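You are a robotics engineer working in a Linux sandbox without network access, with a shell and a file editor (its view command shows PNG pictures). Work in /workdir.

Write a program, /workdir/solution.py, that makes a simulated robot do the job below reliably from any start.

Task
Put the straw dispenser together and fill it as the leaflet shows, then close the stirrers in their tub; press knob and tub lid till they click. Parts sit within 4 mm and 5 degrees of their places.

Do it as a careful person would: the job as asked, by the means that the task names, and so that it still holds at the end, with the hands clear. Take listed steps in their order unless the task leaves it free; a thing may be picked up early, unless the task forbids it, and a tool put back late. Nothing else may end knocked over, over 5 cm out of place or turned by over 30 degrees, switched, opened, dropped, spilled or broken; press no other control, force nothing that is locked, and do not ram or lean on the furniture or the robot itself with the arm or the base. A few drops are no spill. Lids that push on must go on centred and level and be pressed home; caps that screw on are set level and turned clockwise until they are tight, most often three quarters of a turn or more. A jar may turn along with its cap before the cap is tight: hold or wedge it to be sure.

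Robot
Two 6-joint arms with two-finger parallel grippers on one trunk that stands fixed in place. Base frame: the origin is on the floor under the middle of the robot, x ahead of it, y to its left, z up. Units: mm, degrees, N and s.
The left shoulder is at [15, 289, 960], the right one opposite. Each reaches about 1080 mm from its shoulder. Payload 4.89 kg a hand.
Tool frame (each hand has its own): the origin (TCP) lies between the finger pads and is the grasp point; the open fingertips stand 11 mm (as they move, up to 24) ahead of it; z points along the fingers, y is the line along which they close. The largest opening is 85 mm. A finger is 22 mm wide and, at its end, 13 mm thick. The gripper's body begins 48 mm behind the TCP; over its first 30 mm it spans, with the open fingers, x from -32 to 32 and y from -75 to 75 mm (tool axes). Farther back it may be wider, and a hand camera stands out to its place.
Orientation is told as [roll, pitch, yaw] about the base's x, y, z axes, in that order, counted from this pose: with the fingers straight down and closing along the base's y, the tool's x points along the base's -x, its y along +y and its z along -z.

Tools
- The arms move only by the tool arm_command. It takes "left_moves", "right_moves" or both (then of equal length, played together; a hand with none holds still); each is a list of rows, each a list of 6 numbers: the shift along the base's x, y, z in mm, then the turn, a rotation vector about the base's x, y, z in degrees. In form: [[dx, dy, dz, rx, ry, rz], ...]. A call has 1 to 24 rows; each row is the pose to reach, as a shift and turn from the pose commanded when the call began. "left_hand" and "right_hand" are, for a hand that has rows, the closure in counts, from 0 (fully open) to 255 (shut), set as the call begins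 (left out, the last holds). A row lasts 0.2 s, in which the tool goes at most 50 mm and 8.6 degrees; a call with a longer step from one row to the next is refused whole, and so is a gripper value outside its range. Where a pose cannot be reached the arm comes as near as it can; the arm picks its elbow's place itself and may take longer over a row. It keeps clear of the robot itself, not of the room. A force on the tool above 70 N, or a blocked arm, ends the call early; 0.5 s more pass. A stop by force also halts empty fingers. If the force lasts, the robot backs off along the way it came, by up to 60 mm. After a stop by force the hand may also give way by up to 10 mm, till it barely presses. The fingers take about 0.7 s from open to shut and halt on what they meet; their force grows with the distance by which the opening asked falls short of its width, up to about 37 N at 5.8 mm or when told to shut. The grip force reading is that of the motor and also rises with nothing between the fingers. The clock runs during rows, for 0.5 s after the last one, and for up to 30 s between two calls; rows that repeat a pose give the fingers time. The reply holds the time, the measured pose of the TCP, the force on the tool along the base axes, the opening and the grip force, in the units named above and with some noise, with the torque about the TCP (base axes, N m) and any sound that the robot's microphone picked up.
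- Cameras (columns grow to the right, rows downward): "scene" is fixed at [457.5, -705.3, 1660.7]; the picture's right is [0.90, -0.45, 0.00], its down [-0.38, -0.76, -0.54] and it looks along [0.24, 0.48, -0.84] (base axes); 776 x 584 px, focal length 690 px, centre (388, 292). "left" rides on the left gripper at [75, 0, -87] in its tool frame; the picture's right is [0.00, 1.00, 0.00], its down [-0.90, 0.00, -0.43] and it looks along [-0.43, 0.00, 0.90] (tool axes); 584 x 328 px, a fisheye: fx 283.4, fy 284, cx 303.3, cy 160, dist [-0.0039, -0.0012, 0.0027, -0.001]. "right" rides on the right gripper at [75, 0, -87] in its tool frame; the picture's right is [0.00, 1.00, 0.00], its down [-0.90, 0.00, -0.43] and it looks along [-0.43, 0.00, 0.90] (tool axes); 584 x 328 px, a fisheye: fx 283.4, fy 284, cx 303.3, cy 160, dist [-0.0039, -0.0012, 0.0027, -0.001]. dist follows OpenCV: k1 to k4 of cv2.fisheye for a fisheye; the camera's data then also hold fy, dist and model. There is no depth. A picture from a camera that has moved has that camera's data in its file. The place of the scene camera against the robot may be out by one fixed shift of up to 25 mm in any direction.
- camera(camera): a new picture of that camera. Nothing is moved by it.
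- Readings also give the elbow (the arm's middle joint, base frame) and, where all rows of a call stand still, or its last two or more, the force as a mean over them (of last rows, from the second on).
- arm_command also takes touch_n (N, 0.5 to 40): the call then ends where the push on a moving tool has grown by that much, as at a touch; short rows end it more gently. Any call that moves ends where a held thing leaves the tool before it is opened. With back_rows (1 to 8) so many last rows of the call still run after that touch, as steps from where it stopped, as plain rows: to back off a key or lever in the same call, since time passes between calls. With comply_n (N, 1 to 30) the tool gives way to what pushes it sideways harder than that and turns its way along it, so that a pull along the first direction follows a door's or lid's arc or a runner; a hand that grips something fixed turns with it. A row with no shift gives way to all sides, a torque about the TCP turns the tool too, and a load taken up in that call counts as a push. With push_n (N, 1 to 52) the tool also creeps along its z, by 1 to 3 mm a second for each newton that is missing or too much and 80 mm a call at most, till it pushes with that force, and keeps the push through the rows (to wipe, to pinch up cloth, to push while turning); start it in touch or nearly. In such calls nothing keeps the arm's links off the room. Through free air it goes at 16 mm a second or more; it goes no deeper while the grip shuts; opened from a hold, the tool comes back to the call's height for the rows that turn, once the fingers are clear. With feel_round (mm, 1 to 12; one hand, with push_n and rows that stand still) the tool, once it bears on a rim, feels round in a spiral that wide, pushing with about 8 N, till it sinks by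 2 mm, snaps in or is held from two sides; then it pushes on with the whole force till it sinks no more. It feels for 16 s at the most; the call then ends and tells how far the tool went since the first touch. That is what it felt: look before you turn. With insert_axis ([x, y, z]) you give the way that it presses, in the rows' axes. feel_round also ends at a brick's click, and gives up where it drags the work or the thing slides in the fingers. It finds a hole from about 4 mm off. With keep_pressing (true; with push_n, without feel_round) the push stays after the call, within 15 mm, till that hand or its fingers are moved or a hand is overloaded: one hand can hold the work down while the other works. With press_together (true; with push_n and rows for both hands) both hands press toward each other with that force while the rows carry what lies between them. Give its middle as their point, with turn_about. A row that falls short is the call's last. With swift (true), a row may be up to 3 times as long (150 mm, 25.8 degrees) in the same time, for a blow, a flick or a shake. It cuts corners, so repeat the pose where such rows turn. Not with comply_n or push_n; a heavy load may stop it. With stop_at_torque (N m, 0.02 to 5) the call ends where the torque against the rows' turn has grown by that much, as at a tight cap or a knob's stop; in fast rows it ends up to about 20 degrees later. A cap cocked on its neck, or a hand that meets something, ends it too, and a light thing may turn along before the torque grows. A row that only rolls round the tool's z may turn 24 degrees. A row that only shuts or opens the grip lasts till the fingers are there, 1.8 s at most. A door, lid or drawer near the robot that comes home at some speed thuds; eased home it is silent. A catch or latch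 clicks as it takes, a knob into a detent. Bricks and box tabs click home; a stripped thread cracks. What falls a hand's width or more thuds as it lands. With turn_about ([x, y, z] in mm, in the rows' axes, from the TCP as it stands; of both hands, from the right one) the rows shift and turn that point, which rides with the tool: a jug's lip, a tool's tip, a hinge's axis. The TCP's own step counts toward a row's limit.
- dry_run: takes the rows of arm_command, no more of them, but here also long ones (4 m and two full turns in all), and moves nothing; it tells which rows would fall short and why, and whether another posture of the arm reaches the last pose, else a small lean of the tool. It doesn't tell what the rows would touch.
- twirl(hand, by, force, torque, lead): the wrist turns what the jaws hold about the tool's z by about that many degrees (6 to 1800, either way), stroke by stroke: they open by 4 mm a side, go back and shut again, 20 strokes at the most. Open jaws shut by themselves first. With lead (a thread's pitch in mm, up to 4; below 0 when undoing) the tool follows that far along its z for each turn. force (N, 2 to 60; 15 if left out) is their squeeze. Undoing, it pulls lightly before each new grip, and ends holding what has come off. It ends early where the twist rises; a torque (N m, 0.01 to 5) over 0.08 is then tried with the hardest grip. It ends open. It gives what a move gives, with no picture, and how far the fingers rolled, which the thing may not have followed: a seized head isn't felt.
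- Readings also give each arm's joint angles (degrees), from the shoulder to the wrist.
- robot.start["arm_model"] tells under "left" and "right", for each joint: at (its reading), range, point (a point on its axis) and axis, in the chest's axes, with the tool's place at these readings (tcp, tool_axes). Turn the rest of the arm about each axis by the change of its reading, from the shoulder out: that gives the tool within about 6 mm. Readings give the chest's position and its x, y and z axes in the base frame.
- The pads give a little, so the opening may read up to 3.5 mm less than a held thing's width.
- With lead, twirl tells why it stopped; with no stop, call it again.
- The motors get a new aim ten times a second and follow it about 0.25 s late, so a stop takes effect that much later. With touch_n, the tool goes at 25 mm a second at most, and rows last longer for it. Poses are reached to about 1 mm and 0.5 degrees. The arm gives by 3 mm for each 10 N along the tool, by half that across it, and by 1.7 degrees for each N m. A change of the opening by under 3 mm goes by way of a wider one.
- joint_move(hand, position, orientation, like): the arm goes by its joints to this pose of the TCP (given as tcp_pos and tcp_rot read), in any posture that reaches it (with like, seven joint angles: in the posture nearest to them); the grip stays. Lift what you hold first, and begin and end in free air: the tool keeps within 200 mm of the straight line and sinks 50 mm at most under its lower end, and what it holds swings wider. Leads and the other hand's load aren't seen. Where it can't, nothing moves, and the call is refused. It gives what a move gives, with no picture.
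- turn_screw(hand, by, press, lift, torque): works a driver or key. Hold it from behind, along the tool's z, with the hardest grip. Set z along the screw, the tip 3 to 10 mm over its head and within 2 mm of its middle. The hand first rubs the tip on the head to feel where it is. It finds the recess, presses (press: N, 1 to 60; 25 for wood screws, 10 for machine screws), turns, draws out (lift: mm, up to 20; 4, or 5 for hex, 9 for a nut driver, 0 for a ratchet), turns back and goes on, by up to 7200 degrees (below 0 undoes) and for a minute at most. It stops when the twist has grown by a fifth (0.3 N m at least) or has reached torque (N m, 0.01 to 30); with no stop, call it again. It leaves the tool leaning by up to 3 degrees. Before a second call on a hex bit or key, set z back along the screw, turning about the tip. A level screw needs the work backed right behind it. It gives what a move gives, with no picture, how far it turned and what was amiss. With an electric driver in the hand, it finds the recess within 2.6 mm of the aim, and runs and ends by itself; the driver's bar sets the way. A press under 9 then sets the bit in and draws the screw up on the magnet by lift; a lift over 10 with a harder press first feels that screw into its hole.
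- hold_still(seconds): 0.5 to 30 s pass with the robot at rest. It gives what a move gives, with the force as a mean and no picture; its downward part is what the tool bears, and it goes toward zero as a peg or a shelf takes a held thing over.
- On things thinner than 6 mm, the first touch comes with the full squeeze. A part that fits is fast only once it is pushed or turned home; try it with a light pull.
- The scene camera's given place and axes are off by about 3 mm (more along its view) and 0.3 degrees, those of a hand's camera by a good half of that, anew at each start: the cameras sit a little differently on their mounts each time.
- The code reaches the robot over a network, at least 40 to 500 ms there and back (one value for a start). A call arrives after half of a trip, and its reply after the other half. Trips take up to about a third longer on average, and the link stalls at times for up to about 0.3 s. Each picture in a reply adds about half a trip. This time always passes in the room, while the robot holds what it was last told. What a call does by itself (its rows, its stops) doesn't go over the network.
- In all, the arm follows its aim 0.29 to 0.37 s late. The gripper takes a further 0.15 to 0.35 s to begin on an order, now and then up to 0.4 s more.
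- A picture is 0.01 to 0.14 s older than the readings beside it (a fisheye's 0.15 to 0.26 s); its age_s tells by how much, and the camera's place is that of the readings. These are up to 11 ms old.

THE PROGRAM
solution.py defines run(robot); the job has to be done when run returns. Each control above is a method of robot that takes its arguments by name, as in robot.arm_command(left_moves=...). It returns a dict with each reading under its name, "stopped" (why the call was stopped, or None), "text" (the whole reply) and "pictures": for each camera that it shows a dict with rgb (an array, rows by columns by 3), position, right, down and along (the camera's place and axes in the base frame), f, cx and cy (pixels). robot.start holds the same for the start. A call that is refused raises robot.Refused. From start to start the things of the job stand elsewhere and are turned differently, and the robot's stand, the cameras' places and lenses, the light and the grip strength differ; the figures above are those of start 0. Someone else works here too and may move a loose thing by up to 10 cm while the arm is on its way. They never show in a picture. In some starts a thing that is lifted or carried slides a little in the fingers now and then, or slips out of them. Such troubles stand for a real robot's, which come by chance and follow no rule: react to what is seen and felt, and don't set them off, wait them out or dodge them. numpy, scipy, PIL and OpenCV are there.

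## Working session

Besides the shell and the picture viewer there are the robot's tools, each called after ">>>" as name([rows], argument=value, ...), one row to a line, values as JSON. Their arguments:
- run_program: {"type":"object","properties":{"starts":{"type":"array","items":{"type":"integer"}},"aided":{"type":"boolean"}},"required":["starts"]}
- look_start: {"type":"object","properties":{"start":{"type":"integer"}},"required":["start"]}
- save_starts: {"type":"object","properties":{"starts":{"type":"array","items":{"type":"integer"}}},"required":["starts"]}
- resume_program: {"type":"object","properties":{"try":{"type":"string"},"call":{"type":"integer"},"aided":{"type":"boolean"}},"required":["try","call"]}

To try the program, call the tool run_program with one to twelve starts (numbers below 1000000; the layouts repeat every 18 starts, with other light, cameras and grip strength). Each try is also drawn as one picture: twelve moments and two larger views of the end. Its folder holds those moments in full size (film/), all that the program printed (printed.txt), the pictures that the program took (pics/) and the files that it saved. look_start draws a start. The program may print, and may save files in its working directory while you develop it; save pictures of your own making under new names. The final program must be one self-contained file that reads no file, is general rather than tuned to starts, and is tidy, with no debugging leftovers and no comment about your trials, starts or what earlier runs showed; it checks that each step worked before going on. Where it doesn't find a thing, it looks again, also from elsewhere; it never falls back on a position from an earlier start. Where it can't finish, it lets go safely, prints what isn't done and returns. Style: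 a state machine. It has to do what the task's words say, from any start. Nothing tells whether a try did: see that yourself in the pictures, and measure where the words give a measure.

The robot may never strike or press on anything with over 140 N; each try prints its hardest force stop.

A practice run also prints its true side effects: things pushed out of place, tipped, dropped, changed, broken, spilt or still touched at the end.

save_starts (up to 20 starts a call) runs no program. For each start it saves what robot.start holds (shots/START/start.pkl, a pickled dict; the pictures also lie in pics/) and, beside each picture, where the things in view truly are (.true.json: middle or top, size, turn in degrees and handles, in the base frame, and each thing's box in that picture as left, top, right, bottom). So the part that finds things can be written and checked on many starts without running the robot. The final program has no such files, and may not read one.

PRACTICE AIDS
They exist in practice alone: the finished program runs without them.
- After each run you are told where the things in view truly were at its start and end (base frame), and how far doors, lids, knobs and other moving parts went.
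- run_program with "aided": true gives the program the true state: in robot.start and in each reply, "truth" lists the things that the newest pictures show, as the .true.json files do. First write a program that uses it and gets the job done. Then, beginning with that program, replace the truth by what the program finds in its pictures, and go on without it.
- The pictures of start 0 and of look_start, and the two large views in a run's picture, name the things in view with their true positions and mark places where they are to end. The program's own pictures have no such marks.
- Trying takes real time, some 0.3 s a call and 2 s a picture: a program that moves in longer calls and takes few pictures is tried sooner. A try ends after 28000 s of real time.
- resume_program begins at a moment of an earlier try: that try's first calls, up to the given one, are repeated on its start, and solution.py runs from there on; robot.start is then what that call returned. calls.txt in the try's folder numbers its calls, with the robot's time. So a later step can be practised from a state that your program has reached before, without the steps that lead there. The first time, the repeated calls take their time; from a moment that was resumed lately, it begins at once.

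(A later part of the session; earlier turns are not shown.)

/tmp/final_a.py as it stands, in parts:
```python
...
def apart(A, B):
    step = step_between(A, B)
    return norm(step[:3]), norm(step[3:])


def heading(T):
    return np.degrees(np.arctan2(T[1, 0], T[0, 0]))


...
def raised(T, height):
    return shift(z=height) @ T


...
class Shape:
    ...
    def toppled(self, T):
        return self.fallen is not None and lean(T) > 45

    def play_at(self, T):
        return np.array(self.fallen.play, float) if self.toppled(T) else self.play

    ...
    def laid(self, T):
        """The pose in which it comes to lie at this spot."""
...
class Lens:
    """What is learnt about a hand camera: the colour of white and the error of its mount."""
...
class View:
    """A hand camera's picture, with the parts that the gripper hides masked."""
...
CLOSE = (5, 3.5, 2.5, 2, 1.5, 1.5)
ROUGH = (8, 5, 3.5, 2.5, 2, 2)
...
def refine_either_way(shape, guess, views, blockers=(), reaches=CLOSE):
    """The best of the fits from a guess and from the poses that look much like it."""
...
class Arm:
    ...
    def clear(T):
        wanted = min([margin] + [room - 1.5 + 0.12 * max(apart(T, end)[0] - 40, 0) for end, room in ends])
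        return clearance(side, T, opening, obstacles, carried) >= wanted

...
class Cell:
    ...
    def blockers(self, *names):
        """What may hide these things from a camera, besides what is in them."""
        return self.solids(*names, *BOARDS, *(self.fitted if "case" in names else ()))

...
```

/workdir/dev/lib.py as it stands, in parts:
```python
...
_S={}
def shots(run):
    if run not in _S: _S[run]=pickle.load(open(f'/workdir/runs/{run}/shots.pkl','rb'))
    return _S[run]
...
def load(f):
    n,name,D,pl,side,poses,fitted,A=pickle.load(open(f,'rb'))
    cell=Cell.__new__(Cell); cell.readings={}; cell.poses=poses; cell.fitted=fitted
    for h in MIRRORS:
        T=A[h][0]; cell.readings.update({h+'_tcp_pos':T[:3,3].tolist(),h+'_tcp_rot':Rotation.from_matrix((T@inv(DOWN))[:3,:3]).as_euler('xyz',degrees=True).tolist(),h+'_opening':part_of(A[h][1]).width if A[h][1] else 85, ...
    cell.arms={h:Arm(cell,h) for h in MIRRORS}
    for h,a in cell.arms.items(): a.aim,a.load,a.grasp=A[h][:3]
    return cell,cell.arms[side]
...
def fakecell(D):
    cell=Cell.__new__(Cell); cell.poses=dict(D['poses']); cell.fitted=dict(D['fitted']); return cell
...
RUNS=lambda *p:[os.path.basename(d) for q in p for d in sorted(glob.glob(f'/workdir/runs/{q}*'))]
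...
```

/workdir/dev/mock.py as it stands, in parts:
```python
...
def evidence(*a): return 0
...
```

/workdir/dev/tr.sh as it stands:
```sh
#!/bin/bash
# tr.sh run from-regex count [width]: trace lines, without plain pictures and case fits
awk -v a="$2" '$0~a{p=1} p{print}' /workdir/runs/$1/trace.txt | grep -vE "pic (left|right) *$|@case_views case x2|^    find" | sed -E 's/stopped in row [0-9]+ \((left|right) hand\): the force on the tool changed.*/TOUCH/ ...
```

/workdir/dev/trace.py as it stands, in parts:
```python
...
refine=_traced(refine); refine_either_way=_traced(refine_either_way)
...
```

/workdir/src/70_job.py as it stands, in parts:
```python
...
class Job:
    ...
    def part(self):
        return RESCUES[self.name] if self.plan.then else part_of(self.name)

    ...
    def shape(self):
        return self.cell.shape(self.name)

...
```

```bash
cd /workdir; grep "find roller" runs/042_start1011/trace.txt | cut -c1-160; dev/tr.sh 042_start1011 '== choose roller' 8 150; dev/tr.sh 042_start1011 '== recover roller' 36 130 | grep -vE "^ [0-9]+ t"; echo; for f in runs/03[789]*/trace.txt runs/040*/trace.txt runs/042*/trace.txt; do grep -m1 "find roller" $f | awk '{print $3,$4,$5,$6,$7}' | sed -E 's/\[([-0-9.]+) ([-0-9.]+) ([-0-9.]+)\|.* ([-0-9.]+)\]([0-9.]+).*/\3 \4 \5/' | tr '\n' ' '; grep -m1 "@locate roller" $f | sed -E 's/.*d\[/[/; s/ merit.*//' | tr '\n' ' '; grep -m1 "@pick roller x3" $f | sed -E 's/.*d\[/[/; s/ merit.*//'; done | awk '{print}' | sort -n | head -24
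```

```text
    find roller [825.6 -390.6 761.7|-0.0 0.0 -89.9]0.90 [751.2 -570.6 747.5|0.0 0.2 179.3]0.33
    find roller [824.6 -392.4 761.0|0.0 -0.1 89.8]0.67
    find roller [826.3 -391.7 767.4|-0.0 0.3 -90.0]0.87
== choose roller n80 t203
 plan right 74 [28.0 -2.5 17.5|-8.0 0.0 180.0] 22 
== locate roller n80 t203
 83 pic right T-lying [4.4 0.4 4.3] yaw 90 tilt 90
 locate roller x2 d[0.2 -0.8 0.1|0.0 -0.2 179.7] share 0.62
 plan right 82 [28.0 -2.5 17.5|-8.0 0.0 180.0] 22 
== pick roller n85 t219
 86 t227 r15 [254.3 35.5 84.0|-7.8 -0.1 -10.6] F[ 0.7 -0.3 0.2] M[2 0 0] o39.1 g0.1
== recover roller n96 t250
== choose roller n102 t272
 plan right 82 [28.0 -2.5 17.5|-8.0 0.0 180.0] 22 
== locate roller n102 t272
 104 pic right T-lying [-6.2 -2.2 4.2] yaw -270 tilt 90
 locate roller x2 d[-0.9 -1.4 5.5|0.0 0.1 -179.8] share 0.87
 plan right 59 [-28.0 -4.6 17.1|15.0 0.0 0] 20 
== pick roller n106 t279
 108 pic right T-lying [ 5.3 0.8 -1.3] yaw -90 tilt 90
 pick roller x1 d[-0.1 -0.1 -0.4|0.0 0.0 0.1] share 0.87
 pick roller x3 d[-0.1 -0.1 -0.3|0 -0.1 0.0] share 0.79
== carry roller n112 t294
== align roller n113 t298
 114 pic right T-inhand [ 6.1 0. -0.2] yaw -89 tilt 90
 116 pic left T-inhand [ 5.1 0.1 -0.3] yaw -89 tilt 90
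 slid [0.2 -1.8 1.1|0.1 -0.2 0.1] obs [-179.6 86.0 256.3|-0.3 -45.8 -24.7]
== thread roller n117 t307
== insert roller n121 t316

760.8 -88.0 0.80 [1.1 0.8 2.1|-0.0 1.7 -0.1] share 0.61 [1.0 -0.5 3.4|-0.0 -0.8 0.1] share 0.85
761.2 -90.0 0.85 [-1.3 -1.9 5.2|-0.0 -0.5 0.0] share 0.93 [-0.2 0.0 0.1|0.0 -0.1 -0.1] share 0.86
761.3 -90.1 0.73 [-1.6 -2.3 6.0|0.0 0.3 0.1] share 0.86 [-0.6 -0.1 0.1|0.0 -0.4 -0.1] share 0.79
761.5 -90.1 0.89 [-1.9 -1.3 5.0|0.0 -0.0 -0.0] share 0.92 [-0.1 -0.0 0.1|0.0 -0.0 -0.0] share 0.87
761.7 -89.9 0.90 [0.2 -0.8 0.1|0.0 -0.2 179.7] share 0.62 [1.6 0.2 -0.9|-0.0 0.1 -0.0] share 0.62
762.0 -89.6 0.83 [0.5 -2.3 4.9|0.0 -0.1 -0.3] share 0.89 [0.1 0.1 0.1|-0.0 0.1 -0.0] share 0.77
762.0 -93.5 0.80 [0.5 -1.8 4.9|0.0 -1.5 -1.0] share 0.91 [-0.1 -0.0 0.1|0.0 -0.1 -0.0] share 0.85
762.0 93.4 0.71 [2.9 -0.2 -0.3|-0.0 2.4 -0.9] share 0.44 [-0.1 0.0 -0.1|-0.0 0.0 -0.0] share 0.79
762.1 -94.4 0.79 [-1.1 -1.3 3.6|0.0 -0.7 -0.3] share 0.92 [0.0 0.0 -0.0|0.0 0.0 0.0] share 0.86
762.4 -90.0 0.85 [1.1 -1.6 -0.4|-0.0 0.5 -0.4] share 0.57 [-1.3 0.4 2.0|-0.0 -1.2 0.0] share 0.45
762.5 -87.8 0.82 [-2.4 -0.4 4.0|0.0 -0.5 -0.2] share 0.90 [0.4 0.0 0.0|0.0 0.3 0.0] share 0.82
762.5 -90.0 0.81 [-2.3 1.6 1.9|0.0 -0.7 -0.0] share 0.82 [-1.7 -0.5 2.2|-0.0 0.3 -0.0] share 0.85
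762.5 -90.3 0.86 [-0.1 -1.0 3.3|0.0 0.1 -0.0] share 0.91 [-0.4 0.1 0.1|0.0 -0.3 -0.1] share 0.86
762.5 -90.5 0.81 [-0.3 0.1 2.8|0.0 0.7 0.1] share 0.90 [0.4 0.0 -0.1|0.0 0.4 0.1] share 0.85
762.9 -89.8 0.81 [-0.3 -0.3 4.1|0.0 -0.4 -0.4] share 0.91 [0.1 -0.0 -0.1|0.0 0.1 0.0] share 0.84
762.9 -91.1 0.84 [0.7 0.6 1.3|0.0 1.6 0.2] share 0.76 [0.3 -0.2 2.7|0.0 -1.5 -0.0] share 0.81
763.2 -87.3 0.78 [-1.4 -1.7 3.3|0.0 0.4 0.1] share 0.90 [0.3 -0.0 -0.1|0.0 0.3 0.1] share 0.86
763.3 -90.0 0.89 [0.2 -2.6 3.9|-0.0 0.3 -0.1] share 0.91 [-0.1 0.0 0.0|0.0 0.0 -0.0] share 0.85
763.5 -88.7 0.84 [-0.2 -0.6 3.4|0.0 -0.1 -0.3] share 0.91 [0.1 -0.1 -0.1|0.0 0.1 0.1] share 0.84
763.6 -86.8 0.81 [0.0 -1.6 3.4|-0.0 0.6 -0.4] share 0.89 [-0.1 -0.0 -0.0|0.0 0.0 0.0] share 0.82
763.7 -88.2 0.87 [-0.2 -1.7 -4.1|-0.0 0.1 -0.1] share 0.62 [-0.6 0.9 1.3|-0.0 -0.8 0.3] share 0.51
763.9 -90.0 0.70 [-1.5 -0.5 2.7|0.0 0.4 0.0] share 0.91 [0.0 -0.0 -0.0|0.0 0.1 0.0] share 0.85
763.9 -91.0 0.88 [-0.3 -1.3 3.0|0.0 -0.2 -0.1] share 0.92 [-0.0 0.1 0.0|0.0 0.0 0.0] share 0.86
764.0 -90.2 0.84 [-1.8 -1.2 2.9|0.0 0.5 0.1] share 0.92 [-0.1 0.1 0.1|0.0 -0.0 -0.1] share 0.85
```

```bash
cd /workdir; cat > dev/loc.py <<'E'
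exec(open('/workdir/dev/lib.py').read())
os.makedirs('/tmp/lc',exist_ok=True)
for run in RUNS(*sys.argv[1:]):
    S=shots(run); ns=[n for n,d in S.items() if d['state']=='locate']; out=[]
    for a,b in zip(ns[::2],ns[1::2]):
        if S[a]['name']==S[b]['name'] and b-a<=4: out.append(dict(run=run,n=a,name=S[a]['name'],poses=S[a]['poses'],fitted=S[a]['fitted'],shots=[S[a],S[b]]))
    pickle.dump(out,open(f'/tmp/lc/{run}.pkl','wb')); _S.clear()
E
cat >> dev/lib.py <<'E'
def locates(*kinds,part=(0,1)):
    for f in sorted(glob.glob('/tmp/lc/*.pkl'))[part[0]::part[1]]:
        for a in pickle.load(open(f,'rb')):
            if kinds and a['name'].split()[0] not in kinds: continue
            V=[]
            for D in a['shots']:
                L=Lens(); L.mount,L.white=D['mount'],D['white']; V.append(View(dict(D['pic'],rgb=cv2.imdecode(D['png'],1)),L,D['tool'],round(D['opening'])))
            yield a,fakecell(a),V
E
export OMP_NUM_THREADS=1; python dev/loc.py 037 038 039 040 042
cat > dev/q.py <<'E'
exec(open('/workdir/dev/lib.py').read())
def new(shape, guess, views, blockers=(), reaches=CLOSE):
    play = shape.play_at(guess)
    starts=[guess]+[raised(guess,level-guess[2,3]) for level in shape.levels if not shape.toppled(guess)]
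    fits = [max((refine(shape, shape.laid(T), views, play, blockers, reaches) for T in starts),key=lambda f:f.merit)]
    fits += [refine(shape, shape.laid(fits[0].pose @ T), views, play, blockers, reaches) for T in shape.lookalikes]
    ev=[fit.merit + 100 * evidence(shape, fit.pose, views, blockers) for fit in fits]
    return fits[int(np.argmax(ev))],ev
k=int(sys.argv[1]); out=[]
for a,cell,V in locates('roller','knob','straw',part=(k,2)):
    n=a['name']; sh=cell.shape(n); T=cell.poses[n]; bl=cell.blockers(n)
    o=refine_either_way(sh,T,V,bl,ROUGH); f,ev=new(sh,T,V,bl,ROUGH)
    out.append((a['run'],a['n'],n,T,o.pose,o.share,f.pose,f.share,ev))
pickle.dump(out,open(f'/tmp/lcstat{k}.pkl','wb'))
E
time (python dev/q.py 0 & python dev/q.py 1; wait)
cat > /tmp/st3.py <<'E'
exec(open('/workdir/dev/lib.py').read())
R=sum((pickle.load(open(f'/tmp/lcstat{k}.pkl','rb')) for k in (0,1)),[])
for kind in ('roller','knob','straw'):
    L=[r for r in R if r[2].startswith(kind)]; q=lambda v:np.percentile(v,[0,5,50,95,100])
    print(kind,len(L),'z old',q([r[4][2,3] for r in L]),'new',q([r[6][2,3] for r in L]),'share',q([r[5] for r in L]),q([r[7] for r in L]))
    if kind!='straw': print('   direction margin',np.sort([abs(r[8][0]-r[8][1]) for r in L]).round()[:14])
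    for r in L:
        d=apart(r[4],r[6])
        if d[0]>2.5 or d[1]>5 or r[7]<0.6: print('  ',r[0][4:],r[1],r[2],'guess z%.0f'%r[3][2,3],'old z%.1f h%.0f %.2f'%(r[4][2,3],heading(r[4]),r[5]),'new z%.1f h%.0f %.2f'%(r[6][2,3],heading(r[6]),r[7]),'d%.0f'%d[0])
E
python /tmp/st3.py
```

```text
roller 57 z old [759.61 761.96 766.84 768.14 781.82] new [757.23 761.94 766.86 767.36 781.82] share [0.07 0.52 0.91 0.92 0.93] [0.21 0.53 0.91 0.93 0.93]
   direction margin [ 12.  17.  22.  75. 131. 221. 370. 419. 422. 435. 441. 467. 476. 482.]
   start108 82 roller guess z766 old z763.9 h-88 0.54 new z763.9 h-88 0.53 d0
   start144 83 roller guess z762 old z761.7 h93 0.44 new z760.7 h94 0.52 d3
   start148 66 roller guess z763 old z764.2 h-91 0.76 new z767.4 h-91 0.90 d3
   start155 88 roller guess z764 old z759.6 h-88 0.62 new z766.6 h-88 0.91 d7
   start1001 61 roller guess z761 old z762.9 h-88 0.61 new z766.7 h-88 0.91 d4
   start121 67 roller guess z762 old z764.3 h-90 0.82 new z766.7 h-90 0.91 d3
   start147 164 roller guess z782 old z781.8 h100 0.22 new z781.8 h100 0.22 d0
   start147 196 roller guess z771 old z771.4 h-90 0.07 new z757.2 h90 0.21 d16
   start177 63 roller guess z762 old z762.0 h-90 0.57 new z761.7 h-90 0.59 d2
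knob 62 z old [755.   763.12 764.42 765.35 766.06] new [755.01 763.13 764.63 765.21 766.06] share [0.69 0.9  0.93 0.95 0.98] [0.69 0.9  0.93 0.96 0.98]
   direction margin [ 0.  4.  4.  5.  7.  8. 10. 11. 12. 12. 12. 13. 13. 13.]
straw 200 z old [765.13 765.42 765.96 766.49 766.82] new [765.13 765.43 765.95 766.49 766.82] share [0.96 0.98 0.99 0.99 0.99] [0.96 0.98 0.99 0.99 0.99]
real	3m34.634s
user	6m31.591s
sys	0m2.005s
```

```bash
cd /workdir; ls; wc -l src/*.py; cat src/30_vision.py
```

```text
__pycache__
dev
pics
runs
shots
solution.py
src
start0
v
   93 src/10_geom.py
  373 src/20_shapes.py
  317 src/30_vision.py
  158 src/40_arm.py
  194 src/50_cell.py
  257 src/60_parts.py
  506 src/70_job.py
 1898 total


# ---------------------------------------------------------------- seeing

def sample(image, uv):
    uv = (uv - 0.5).astype(np.float32)
    return cv2.remap(image, uv[..., 0], uv[..., 1], cv2.INTER_LINEAR, borderMode=cv2.BORDER_REPLICATE)


def hidden(points, eye, solids):
    """Which points have one of the solids between them and the eye."""
    if not solids:
        return np.zeros(len(points), bool)
    frames, halves = (np.array(column) for column in zip(*solids))
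    start = frames[:, :3, :3].transpose(0, 2, 1) @ (np.c_[points.T, eye] - frames[:, :3, 3:])
    start, ray, halves = start[..., :-1], start[..., -1:] - start[..., :-1] + 1e-9, halves[..., None] - 0.6
    enter, leave = (-halves - start) / ray, (halves - start) / ray
    near, far = np.minimum(enter, leave).max(1), np.maximum(enter, leave).min(1)
    return np.any((far > np.maximum(near, 0)) & (near < 1), 0)


class Lens:
    """What is learnt about a hand camera: the colour of white and the error of its mount."""

    def __init__(self):
        self.white = None
        self.mount = np.zeros(6)
        self.certainty = np.diag(1 / np.array([2, 2, 3.5, 0.25, 0.25, 0.25]) ** 2)


class View:
    """A hand camera's picture, with the parts that the gripper hides masked."""

    def __init__(self, picture, lens, tool, opening, others=()):
        self.lens, self.tool, self.others = lens, tool, list(others)
        self.given = shift(*picture["position"])
        self.given[:3, :3] = np.c_[picture["right"], picture["down"], picture["along"]]
        self.focal = np.array([picture["f"], picture.get("fy", picture["f"])])
        self.centre = np.array([picture["cx"], picture["cy"]])
        self.dist = np.r_[np.asarray(picture["dist"])[::-1], 1]
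        rgb = picture["rgb"].astype(np.float32)
        self.free = self.unmasked(rgb.shape[:2], opening)
        if lens.white is None:
            pixels = rgb[self.free > 0]
            low, high = np.percentile(pixels.sum(1), [72, 92])
            lens.white = np.median(pixels[(pixels.sum(1) >= low) & (pixels.sum(1) <= high)], 0)
        self.image = cv2.GaussianBlur(rgb / lens.white, (0, 0), 0.6)

    @property
    def frame(self):
        return self.given @ twist(self.lens.mount)

    def project(self, points):
        local = place(inv(self.frame), points)
        radius = np.hypot(local[..., 0], local[..., 1]) + 1e-9
        angle = np.minimum(np.arctan2(radius, local[..., 2]), 1.5)
        scale = angle * np.polyval(self.dist, angle ** 2) / radius
        return self.centre + self.focal * local[..., :2] * scale[..., None]

    def unmasked(self, size, opening):
        rows, columns = np.mgrid[:size[0], :size[1]]
        free = (norm((np.dstack([columns, rows]) - self.centre) / self.focal) < 0.97).astype(np.uint8)
        for solid in hand_solids(opening)[:11]:
            uv = self.project(place(self.tool, wire([solid], 12)))
            cv2.fillConvexPoly(free, cv2.convexHull(uv.astype(np.int32)), 0)
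        return cv2.erode(free, np.ones((11, 11), np.uint8), borderValue=0).astype(np.float32)

    def displaced(self, T):
        """The same camera, moved by T."""
        view = copy.copy(self)
        view.given, view.tool = T @ self.given, T @ self.tool
        return view

    def edges(self, shape, T, blockers=(), outline=None):
        """The outline of a shape at pose T as far as this view can show it, in base coordinates."""
        eye = self.frame[:3, 3]
        rows = (outline or shape.outline_at(T))(place(inv(T), eye))
        if not len(rows):
            return rows
        rows = np.c_[place(T, rows[:, :3]), rows[:, 3:6] @ T[:3, :3].T, place(T, rows[:, 6:9]), rows[:, 9:]]
        solids = list(blockers) + self.others + moved(T, shape.hiders)
        clear = sample(self.free, self.project(rows[None, :, :3]))[0] > 0.9
        end_on = norm(np.cross(rows[:, 3:6], unit(rows[:, :3] - eye))) < 0.25
        return rows[clear & ~end_on & ~hidden(rows[:, :3], eye, solids)]

    def normals(self, rows):
        """Picture points of edge rows with their tangents and inward normals."""
        uv = self.project(rows[..., :3])
        tangent = unit(self.project(rows[..., :3] + 0.1 * rows[..., 3:6]) - uv)
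        normal = tangent[..., ::-1] * [-1, 1]
        inwards = np.sum((self.project(rows[..., :3] + 0.1 * unit(rows[..., 6:9] - rows[..., :3])) - uv) * normal, -1)
        return uv, tangent, normal * np.where(inwards < 0, -1, 1)[..., None]

    def leverage(self, rows, frame):
        """By how many pixels each edge point moves along its normal for the six freedoms of a frame."""
        uv, _, normal = self.normals(rows)
        slope = np.stack([np.sum((self.project(rows[:, :3] + 0.1 * e) - uv) * normal, 1) for e in np.eye(3)], 1) * 10
        torque = np.radians(np.cross(rows[:, :3] - frame[:3, 3], slope))
        return np.c_[slope @ frame[:3, :3], torque @ frame[:3, :3]]


def response(step, colour):
    """How well steps in the picture agree with the expected colour steps."""
    return np.where(np.any(colour != 0, -1), np.sum(step * colour, -1), norm(step) / np.sqrt(3))


def tinted(pixels, colour):
    """How far (0 to 1) pixels have the colour that is expected on the inner side of their edge."""
    excess = np.where(colour.max(-1) < 0, 0.62 - pixels.max(-1), np.sum((pixels - 0.5) * colour, -1))
    return np.where(colour.any(-1), np.clip(excess / 0.14, 0, 1), 1)


def match_edges(view, rows, reach):
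    """For each edge point the offset, in pixels along its normal, of the likeliest step, and its strength."""
    uv, tangent, normal = view.normals(rows)
    offsets = np.arange(-reach - 1, reach + 1.01, 0.25)
    across = uv[:, None] + offsets[:, None] * normal[:, None]
    profile = np.mean([sample(view.image, across + k * tangent[:, None]) for k in (-1.5, 0, 1.5)], 0)
    slope = response(profile[:, 4:] - profile[:, :-4], rows[:, None, 9:]) / (0.3 + 0.7 * profile.mean((1, 2))[:, None])
    offsets = offsets[3:-3]
    before, here, after = slope[:, :-2], slope[:, 1:-1], slope[:, 2:]
    peak = (here >= after) & (here > before) & (here > 0.012)
    merit = np.where(peak, np.sqrt(np.abs(here)) * np.exp(-(offsets / reach) ** 2), 0)
    best = np.arange(len(rows)), merit.argmax(1)
    offset = offsets[best[1]] + 0.125 * (before - after)[best] / np.minimum((before - 2 * here + after)[best], -1e-9)
    return uv, normal, np.where(peak[best], offset, reach), np.where(peak[best], here[best], 0)


class Fit:
    """A pose, and the share of the outline that the pictures bear out."""

    def __init__(self, pose, agreeing, count):
        self.pose, self.share, self.merit = pose, agreeing / (count + 3), agreeing - 0.4 * count


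CLOSE = (5, 3.5, 2.5, 2, 1.5, 1.5)
ROUGH = (8, 5, 3.5, 2.5, 2, 2)
PATIENT = (8, 8, 5, 5, 3.5, 3.5, 2.5, 2.5, 2, 2, 1.5, 1.5)


def refine(shape, guess, views, play, blockers=(), reaches=CLOSE, pivot=np.eye(4), start=None, calibrate=False):
    """Fit a shape's pose to the edges in some views. play: how far each of its six freedoms, taken about the
    pivot, may be off. With calibrate, the mounts of the cameras are fitted along with it."""
    lenses = list({id(view.lens): view.lens for view in views}.values()) if calibrate else []
    mounts = [lens.mount.copy() for lens in lenses]
    prior = np.zeros((6 + 6 * len(lenses),) * 2)
    prior[:6, :6] = np.diag(1 / np.maximum(play, 1e-3) ** 2)
    for k, lens in enumerate(lenses, 1):
        prior[6 * k:6 * k + 6, 6 * k:6 * k + 6] = lens.certainty
    T = guess if start is None else start
    for reach in reaches:
        errors = [step_between(np.eye(4), inv(guess @ pivot) @ T @ pivot)]
        errors += [lens.mount - mount for lens, mount in zip(lenses, mounts)]
        information, pull, agreeing, count = prior.copy(), -prior @ np.concatenate(errors), 0, 0
        for view in views:
            rows = view.edges(shape, T, blockers)
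            if not len(rows):
                continue
            uv, normal, offset, strength = match_edges(view, rows, reach)
            jacobian = np.hstack([view.leverage(rows, T @ pivot)]
                                 + [-view.leverage(rows, view.frame) * (lens is view.lens) for lens in lenses])
            weight = np.minimum(strength / 0.06, 1) / (1 + (offset / (0.3 * reach)) ** 2)
            information += jacobian.T @ (jacobian * weight[:, None])
            pull += jacobian.T @ (offset * weight)
            tint = tinted(sample(view.image, (uv + (offset[:, None] + 2) * normal)[None])[0], rows[:, 9:])
            agreeing += np.sum((np.abs(offset) < 0.7 * reach) * np.minimum(strength / 0.025, 1) * tint)
            count += len(rows)
        change = np.linalg.solve(information, pull)
        T = T @ pivot @ twist(change[:6]) @ inv(pivot)
        for k, lens in enumerate(lenses, 1):
            lens.mount = lens.mount + change[6 * k:6 * k + 6]
    covariance = np.linalg.inv(information)
    for k, lens in enumerate(lenses, 1):
        lens.certainty = np.linalg.inv(covariance[6 * k:6 * k + 6, 6 * k:6 * k + 6])
    return Fit(T, agreeing, count)


def evidence(shape, T, views, blockers):
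    """How clearly the views show the piece that tells one end of a shape from the other."""
    total = 0
    for view in views if shape.telltale else ():
        rows = view.edges(shape, T, blockers, shape.telltale)
        if len(rows):
            _, _, offset, strength = match_edges(view, rows, 2.5)
            total += np.sum(np.minimum(strength, 0.2) * (np.abs(offset) < 1.5))
    return total


def refine_either_way(shape, guess, views, blockers=(), reaches=CLOSE):
    """The best of the fits from a guess and from the poses that look much like it."""
    play = shape.play_at(guess)
    fits = [refine(shape, shape.laid(guess), views, play, blockers, reaches)]
    fits += [refine(shape, shape.laid(fits[0].pose @ T), views, play, blockers, reaches) for T in shape.lookalikes]
    if shape.toppled(guess):
        fits.append(refine(shape, scatter(shape, guess, views, 1.5 * play, blockers), views, play, blockers))
    return max(fits, key=lambda fit: fit.merit + 100 * evidence(shape, fit.pose, views, blockers))


def scatter(shape, guess, views, play, blockers=(), pivot=np.eye(4)):
    """Try many poses around a guess, closing in on the one whose outline lies best on edges."""
    random = np.random.default_rng(0)
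    best, play, frame = np.zeros(6), np.asarray(play, float), guess @ pivot
    for width, blur, tries in ((1.0, 4.0, 1500), (0.35, 2.5, 500), (0.15, 1.5, 400), (0.06, 1.0, 300)):
        trials = best + random.normal(size=(tries, 6)) * play * width
        trials[0] = best
        spin = frame[:3, :3] @ Rotation.from_rotvec(trials[:, 3:], degrees=True).as_matrix()
        origin, back = place(frame, trials[:, :3])[:, None], inv(frame @ twist(best))
        score = -0.02 * np.sum((trials / np.maximum(play, 1e-3)) ** 2, 1)
        for view in views:
            rows = view.edges(shape, frame @ twist(best) @ inv(pivot), blockers)
            rows = rows[::len(rows) // 90 + 1]
            if not len(rows):
                continue
            local = place(back, rows[:, :3]), rows[:, 3:6] @ back[:3, :3].T, place(back, rows[:, 6:9])
            points, directions, inside = (vectors @ spin.transpose(0, 2, 1) for vectors in local)
            uv, _, normal = view.normals(np.concatenate([points + origin, directions, inside + origin], -1))
            image = cv2.GaussianBlur(view.image, (0, 0), 0.6 * blur)
            inner, outer = sample(image, uv + blur * normal), sample(image, uv - blur * normal)
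            contrast = response(inner - outer, rows[:, 9:]) / (0.3 + 0.35 * (inner + outer).mean(-1))
            score += np.mean(np.tanh(contrast / 0.25) * sample(view.free, uv), 1) / len(views)
        best = trials[score.argmax()]
    return frame @ twist(best) @ inv(pivot)


def track(shape, guess, views, play, leeway, blockers=(), pivot=np.eye(4)):
    """Fit a shape at its expected pose, or within the wider leeway where that agrees clearly better."""
    widely = functools.partial(refine, shape, guess, views, leeway, blockers, pivot=pivot)
    fits = [widely(start=scatter(shape, guess, views, leeway, blockers, pivot)), widely(ROUGH)]
    fits += [widely(start=fits[0].pose @ shift(x)) for x in (-8, -4, 4, 8) if shape.slim]
    far = max(fits, key=lambda fit: fit.share - 0.004 * apart(guess @ pivot, fit.pose @ pivot)[0])
    near = refine(shape, guess, views, play, blockers, pivot=pivot)
    return far if far.share > near.share + 0.06 else near


def search(shape, views, height, region, blockers, attitude, yaws, keep):
    """Look for a shape anywhere in a region (x0, x1, y0, y1), its origin at the given height.
    The outline is slid over views from above; returns (score, pose), the best first."""
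    eye = place(inv(attitude), 2000 * Z)
    rows = shape.outline_at(attitude)(eye)
    rows = rows[~hidden(rows[:, :3], eye, shape.hiders)]
    points, inside = place(attitude, rows[:, :3]), place(attitude, rows[:, 6:9])
    normal = np.cross(rows[:, 3:6] @ attitude[:3, :3].T, Z)
    level = norm(normal) > 0.4
    normal = unit(normal) * np.where(np.sum(normal * (inside - points), 1) < 0, -1, 1)[:, None]
    points, normal, colours = points[level], normal[level], rows[level, 9:]
    radius, cell = norm(points[:, :2]).max(), 2.5 if shape.radius < 150 else 4
    low = np.array(region[::2]) - radius - 4 * cell
    size = [fft.next_fast_len(int(n)) for n in (np.array(region[1::2]) + radius + 4 * cell - low) / cell]
    ground = np.stack(np.meshgrid(*(a + cell * np.arange(n) for a, n in zip(low, size)), indexing="ij"), -1)
    free = np.ones(size, np.uint8)
    for corners in (wire([solid], 500) for solid in blockers):
        if corners[:, 2].max() > BOARD + 4:
            cv2.fillConvexPoly(free, cv2.convexHull(((corners[:, :2] - low) / cell).astype(np.int32)[:, ::-1]), 0)
    kinds = np.c_[np.round(points[:, 2] / max(12, np.ptp(points[:, 2]) / 8)), colours]
    layers = []
    for kind in np.unique(kinds, axis=0):
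        members = (kinds == kind).all(1)
        plane = np.dstack([ground, np.full(size, height + points[members, 2].mean())])
        total, weights = 0, 1e-3
        for view in views:
            uv = view.project(plane)
            flat = cv2.GaussianBlur(sample(view.image, uv), (0, 0), 0.8)
            dx, dy = np.gradient(flat, axis=(0, 1))
            gradient = (dx + 1j * dy) / (0.3 + 0.7 * flat.mean(-1, keepdims=True))
            if kind[1:].any():
                field = gradient @ kind[1:]
                field *= cv2.dilate(tinted(flat, kind[1:]), np.ones((5, 5))) / (np.abs(field) + 0.05)
            else:
                field = np.mean(gradient ** 2, -1)
                field = field / (np.abs(field) + 0.02 ** 2)
            ray = view.frame[:3, 3] - plane
            weight = sample(view.free, uv) * (np.abs(ray[..., 2]) / norm(ray)) ** 6
            total, weights = total + weight * field, weights + weight
        layers.append((members, 1 if kind[1:].any() else 2, fft.fft2((free * total / weights).astype(np.complex64))))
    if yaws is None:
        period = 360 if shape.toppled(attitude) else 180 if shape.two_ended else max(shape.period, 1)
        yaws = np.arange(0, period, np.degrees(min(2.2 * cell / radius, 0.2)))
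    best, best_yaw = np.full(size, -1.0), np.zeros(size)
    for yaw in yaws:
        spin, spectrum = np.exp(1j * np.radians(yaw)), 0
        for members, power, layer in layers:
            spots = (points[members, 0] + 1j * points[members, 1]) * spin / cell
            kernel = np.zeros(size, np.complex64)
            np.add.at(kernel, (np.round(spots.real).astype(int), np.round(spots.imag).astype(int)),
                      ((normal[members, 0] + 1j * normal[members, 1]) * spin) ** power)
            spectrum = spectrum + layer * fft.fft2(kernel).conj()
        score = fft.ifft2(spectrum).real / len(points)
        best_yaw[score > best] = yaw
        best = np.maximum(best, score)
    best[((ground < region[::2]) | (ground > region[1::2])).any(-1)] = -1
    found = []
    for _ in range(keep):
        peak = np.unravel_index(best.argmax(), size)
        T = shift(*ground[peak], height) @ turn(z=best_yaw[peak]) @ attitude
        found.append((best[peak], T))
        offset = (ground - ground[peak]) @ turn(z=best_yaw[peak])[:2, :2]
        best[(np.abs(offset) < np.maximum(0.9 * np.abs(points[:, :2]).max(0), 9)).all(-1)] = -1
    return found


def find(shape, views, region, blockers=(), keep=4, yaws=None, hints=(), fallen=False):
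    """Fits of a shape at different places in a region that no blocker takes up, the most convincing first."""
    postures = [(np.eye(4), level) for level in shape.levels]
    postures += shape.fallen.postures if fallen and shape.fallen else []
    guesses, fits = [(0.45, T) for T in hints], []
    for attitude, level in postures:
        guesses += search(shape, views, level, region, blockers, attitude, yaws, keep)
    for score, T in guesses:
        fit = refine_either_way(shape, T, views, blockers, ROUGH)
        if not blockers or gap(moved(fit.pose, shape.solids), blockers) > -6:
            fits.append((fit.share + 0.7 * score, fit))
    distinct = []
    for _, fit in sorted(fits, key=lambda pair: -pair[0]):
        level_with = (moved(raised(other.pose, fit.pose[2, 3] - other.pose[2, 3]), shape.solids) for other in distinct)
        if all(gap(moved(fit.pose, shape.solids), solids) > 3 for solids in level_with):
            distinct.append(fit)
    return distinct
```

```bash
cd /workdir; cat dev/q.py; echo ------; cat /tmp/st3.py; echo ------; cat dev/lib.py
```

```text
exec(open('/workdir/dev/lib.py').read())
def new(shape, guess, views, blockers=(), reaches=CLOSE):
    play = shape.play_at(guess)
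    starts=[guess]+[raised(guess,level-guess[2,3]) for level in shape.levels if not shape.toppled(guess)]
    fits = [max((refine(shape, shape.laid(T), views, play, blockers, reaches) for T in starts),key=lambda f:f.merit)]
    fits += [refine(shape, shape.laid(fits[0].pose @ T), views, play, blockers, reaches) for T in shape.lookalikes]
    ev=[fit.merit + 100 * evidence(shape, fit.pose, views, blockers) for fit in fits]
    return fits[int(np.argmax(ev))],ev
k=int(sys.argv[1]); out=[]
for a,cell,V in locates('roller','knob','straw',part=(k,2)):
    n=a['name']; sh=cell.shape(n); T=cell.poses[n]; bl=cell.blockers(n)
    o=refine_either_way(sh,T,V,bl,ROUGH); f,ev=new(sh,T,V,bl,ROUGH)
    out.append((a['run'],a['n'],n,T,o.pose,o.share,f.pose,f.share,ev))
pickle.dump(out,open(f'/tmp/lcstat{k}.pkl','wb'))
------
exec(open('/workdir/dev/lib.py').read())
R=sum((pickle.load(open(f'/tmp/lcstat{k}.pkl','rb')) for k in (0,1)),[])
for kind in ('roller','knob','straw'):
    L=[r for r in R if r[2].startswith(kind)]; q=lambda v:np.percentile(v,[0,5,50,95,100])
    print(kind,len(L),'z old',q([r[4][2,3] for r in L]),'new',q([r[6][2,3] for r in L]),'share',q([r[5] for r in L]),q([r[7] for r in L]))
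    if kind!='straw': print('   direction margin',np.sort([abs(r[8][0]-r[8][1]) for r in L]).round()[:14])
    for r in L:
        d=apart(r[4],r[6])
        if d[0]>2.5 or d[1]>5 or r[7]<0.6: print('  ',r[0][4:],r[1],r[2],'guess z%.0f'%r[3][2,3],'old z%.1f h%.0f %.2f'%(r[4][2,3],heading(r[4]),r[5]),'new z%.1f h%.0f %.2f'%(r[6][2,3],heading(r[6]),r[7]),'d%.0f'%d[0])
------
import glob,pickle,json,sys,os
exec(''.join(open(f).read() for f in sorted(glob.glob('/workdir/src/*.py'))))
np.set_printoptions(precision=2,suppress=True,linewidth=170)
CAM=shift(75,0,-87); CAM[:3,:3]=np.array([[0,1,0],[-0.903,0,-0.4297],[-0.4297,0,0.903]]).T
def oldview(f,lens,opening=85):
    P=pickle.load(open(f+'.pkl','rb'))['pic']; G=shift(*P['position']); G[:3,:3]=np.c_[P['right'],P['down'],P['along']]
    return View(P,lens,G@inv(CAM),opening)
def draw(view,items,scale=1.5,blockers=()):
    im=np.clip(view.image[...,::-1]*0.8,0,1)**0.7*255; im=im*(0.75+0.25*view.free[...,None]); im[...,0]+=20*(1-view.free)
    im=cv2.resize(np.clip(im,0,255).astype(np.uint8),None,fx=scale,fy=scale,interpolation=cv2.INTER_CUBIC)
    for sh,T in items:
        rows=view.edges(sh,T,blockers)
        if not len(rows): continue
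        uv,n,d,s=match_edges(view,rows,1.5)
        for p,dd,ss in zip(uv,d,s): cv2.circle(im,(int(p[0]*scale*8-4),int(p[1]*scale*8-4)),7,(0,255,0) if ss>0 and abs(dd)<0.9 else (0,0,255),-1,cv2.LINE_AA,3)
    return np.ascontiguousarray(im[::-1,::-1])
def grid(ims,cols,out='/workdir/v/a.png'):
    H=max(i.shape[0] for i in ims); W=max(i.shape[1] for i in ims); M=np.zeros((H*(-(-len(ims)//cols)),W*cols,3),np.uint8)
    for k,i in enumerate(ims): M[k//cols*H:k//cols*H+i.shape[0],k%cols*W:k%cols*W+i.shape[1]]=i
    cv2.imwrite(out,M)
def fmt(T):
    e=Rotation.from_matrix(T[:3,:3]).as_euler('xyz',degrees=True); return '[%.1f %.1f %.1f|%.1f %.1f %.1f]'%(*T[:3,3],*e)
def snapview(f,lens=None):
    D=pickle.load(open(f+'.pkl','rb'))
    if lens is None: lens=Lens(); lens.mount=D['mount']; lens.white=D['white']
    return View(D['pic'],lens,D['tool'],round(D['opening'])),D
def ortho(v,C,o,u,w,ur,vr,s=9,gain=1.3,step=5):
    U,W=np.meshgrid(np.arange(ur[0],ur[1],1/s),np.arange(vr[1],vr[0],-1/s))
    P=place(C,np.array(o,float)+U[...,None]*u+W[...,None]*w)
    im=cv2.remap(v.image,(v.project(P)-.5).astype(np.float32),None,cv2.INTER_CUBIC)[...,::-1]
    im=np.ascontiguousarray((np.clip(im*gain,0,1)**.6*255).astype(np.uint8))
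    for b in range(vr[0],vr[1],step):
        y=int((vr[1]-b)*s); cv2.line(im,(0,y),(8,y),(0,0,255)); cv2.putText(im,str(b),(10,y+4),0,.4,(0,0,255))
        for a in range(ur[0],ur[1],step): cv2.circle(im,(int((a-ur[0])*s),y),1,(0,0,255),-1)
    for b in range(ur[0],ur[1],step):
        y=int((b-ur[0])*s); cv2.line(im,(y,0),(y,8),(0,0,255)); cv2.putText(im,str(b),(y-8,20),0,.4,(0,0,255))
    cv2.putText(im,str(place(inv(C),v.frame[:3,3]).round())+str(o),(60,50),0,.5,(255,0,0))
    return im
from PIL import Image
_S={}
def shots(run):
    if run not in _S: _S[run]=pickle.load(open(f'/workdir/runs/{run}/shots.pkl','rb'))
    return _S[run]
def shot(run,n,lens=None):
    S=shots(run); D=S[n]; pic=dict(D['pic'])
    if 'png' in D: pic['rgb']=cv2.imdecode(D['png'],1)
    else:
        F=[f for f in sorted(glob.glob(f'/workdir/runs/{run}/pics/*.png')) if '/000_' not in f]
        pic['rgb']=np.array(Image.open(F[sorted(S).index(n)]).convert('RGB'))
    if lens is None: lens=Lens(); lens.mount=D['mount']; lens.white=D['white']
    return View(pic,lens,D['tool'],round(D['opening'])),D
def load(f):
    n,name,D,pl,side,poses,fitted,A=pickle.load(open(f,'rb'))
    cell=Cell.__new__(Cell); cell.readings={}; cell.poses=poses; cell.fitted=fitted
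    for h in MIRRORS:
        T=A[h][0]; cell.readings.update({h+'_tcp_pos':T[:3,3].tolist(),h+'_tcp_rot':Rotation.from_matrix((T@inv(DOWN))[:3,:3]).as_euler('xyz',degrees=True).tolist(),h+'_opening':part_of(A[h][1]).width if A[h][1] else 85,h+'_joint angles':np.insert(joints_for(h,T),2,0).tolist()})
    cell.arms={h:Arm(cell,h) for h in MIRRORS}
    for h,a in cell.arms.items(): a.aim,a.load,a.grasp=A[h][:3]
    return cell,cell.arms[side]
def zoom(v,sh,T,s=4,pad=12,bl=(),dots=True):
    uv=v.project(place(T,sh.corners)); lo=np.clip(uv.min(0)-pad,0,None).astype(int); hi=np.minimum(uv.max(0)+pad,[584,328]).astype(int)
    im=draw(v,[(sh,T)] if dots else [],s,bl)[::-1,::-1]
    return im[lo[1]*s:hi[1]*s,lo[0]*s:hi[0]*s][::-1,::-1]
TRUE={'case':'case','trough':'trough','roller':'grooved','knob':'knob','window':'window','straw':'jumbo','cover':'cover','tub':'stirrer tub','bundle':'bundle','lid':'tub lid'}
CENTRE={'roller':(6,0,0),'trough':(0,0,8.5),'window':(0,0,41.5),'cover':(0,0,23),'tub':(0,0,59),'bundle':(0,0,57),'lid':(0,0,6),'knob':(0,0,0),'straw':(0,0,0)}
def truth_near(Ds,name,T):
    k=name.split()[0]; c=place(T,np.array(CENTRE[k],float)); L=[t for D in Ds for t in D['truth'] or [] if TRUE[k] in t['name'] and 'board' not in t['name']]
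    return (min((np.array(t['centre']) for t in L),key=lambda p:norm(p-c))-c) if L else np.full(3,np.nan)
def hand(D): return moved(D['tool'],hand_solids(round(D['opening'])))+arm_solids(D['side'],joints_for(D['side'],D['tool']) if joints_for(D['side'],D['tool']) is not None else np.zeros(6))
def fakecell(D):
    cell=Cell.__new__(Cell); cell.poses=dict(D['poses']); cell.fitted=dict(D['fitted']); return cell
def pairs(run,state):
    S=shots(run); ns=[n for n,d in S.items() if d['state']==state]; k=0
    while k<len(ns)-1:
        a,b=ns[k:k+2]
        if b-a<=4 and S[a]['side']!=S[b]['side']:
            (v,D),(w,E)=shot(run,a),shot(run,b); v.others=hand(E) if b-a==1 else []; w.others=hand(D); cell=fakecell(D); sh=cell.shape('case')
            bl=cell.blockers('case')+(moved(D['tool']@inv(D['grasp']),shape_of(D['name']).solids) if D['load'] else [])
            case=cell.poses['case']=refine(sh,cell.poses['case'],[v,w],CASE_PLAY,bl,ROUGH).pose
            yield a,cell,[u.displaced(case@inv(refine(sh,case,[u],CAMERA_PLAY,bl,pivot=inv(case)@u.frame).pose)) for u in (v,w)],D,E; k+=2
        else: k+=1
RUNS=lambda *p:[os.path.basename(d) for q in p for d in sorted(glob.glob(f'/workdir/runs/{q}*'))]
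def aligns(*kinds):
    for f in sorted(glob.glob('/tmp/al/*.pkl')):
        for a in pickle.load(open(f,'rb')):
            if kinds and a['name'] not in kinds: continue
            V=[]
            for pic,png,m,w,tool,given,o,others in a['views']:
                L=Lens(); L.mount,L.white=m,w; pic=dict(pic,rgb=cv2.imdecode(png,1),position=given[:3,3],right=given[:3,0],down=given[:3,1],along=given[:3,2]); V.append(View(pic,L,tool,o,others))
            yield a,V
def checks(*kinds,part=(0,1)):
    for f in sorted(glob.glob('/tmp/ck/*.pkl'))[part[0]::part[1]]:
        seen=set()
        for a in pickle.load(open(f,'rb')):
            if kinds and a['name'] not in kinds or a['name'] in seen: continue
            V=[]; seen.add(a['name'])
            for pic,png,m,w,tool,given,o,others in a['views']:
                L=Lens(); L.mount,L.white=m,w; pic=dict(pic,rgb=cv2.imdecode(png,1),position=given[:3,3],right=given[:3,0],down=given[:3,1],along=given[:3,2]); V.append(View(pic,L,tool,o,others))
            yield a,fakecell(a),V
def dev(a,b,sh):
    m=shift(*sh.middle); return step_between(np.eye(4),inv(a@m)@b@m)
def plain(run):
    """camera call number -> (side, picture) of a run without trace"""
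    ns=[int(l.split()[0]) for l in open(f'/workdir/runs/{run}/calls.txt') if 'camera' in l]
    F=[f for f in sorted(glob.glob(f'/workdir/runs/{run}/pics/*.png'),key=lambda f:int(os.path.basename(f).split('_')[0])) if '/000_' not in f]
    return dict(zip(ns,F))
def pview(f,lenses,opening=85):
    P=json.load(open(f[:-4]+'.json')); P['rgb']=np.array(Image.open(f).convert('RGB')); G=shift(*P['position']); G[:3,:3]=np.c_[P['right'],P['down'],P['along']]
    return View(P,lenses['left' if 'left' in f else 'right'],G@inv(CAM),opening)
def locates(*kinds,part=(0,1)):
    for f in sorted(glob.glob('/tmp/lc/*.pkl'))[part[0]::part[1]]:
        for a in pickle.load(open(f,'rb')):
            if kinds and a['name'].split()[0] not in kinds: continue
            V=[]
            for D in a['shots']:
                L=Lens(); L.mount,L.white=D['mount'],D['white']; V.append(View(dict(D['pic'],rgb=cv2.imdecode(D['png'],1)),L,D['tool'],round(D['opening'])))
            yield a,fakecell(a),V
```

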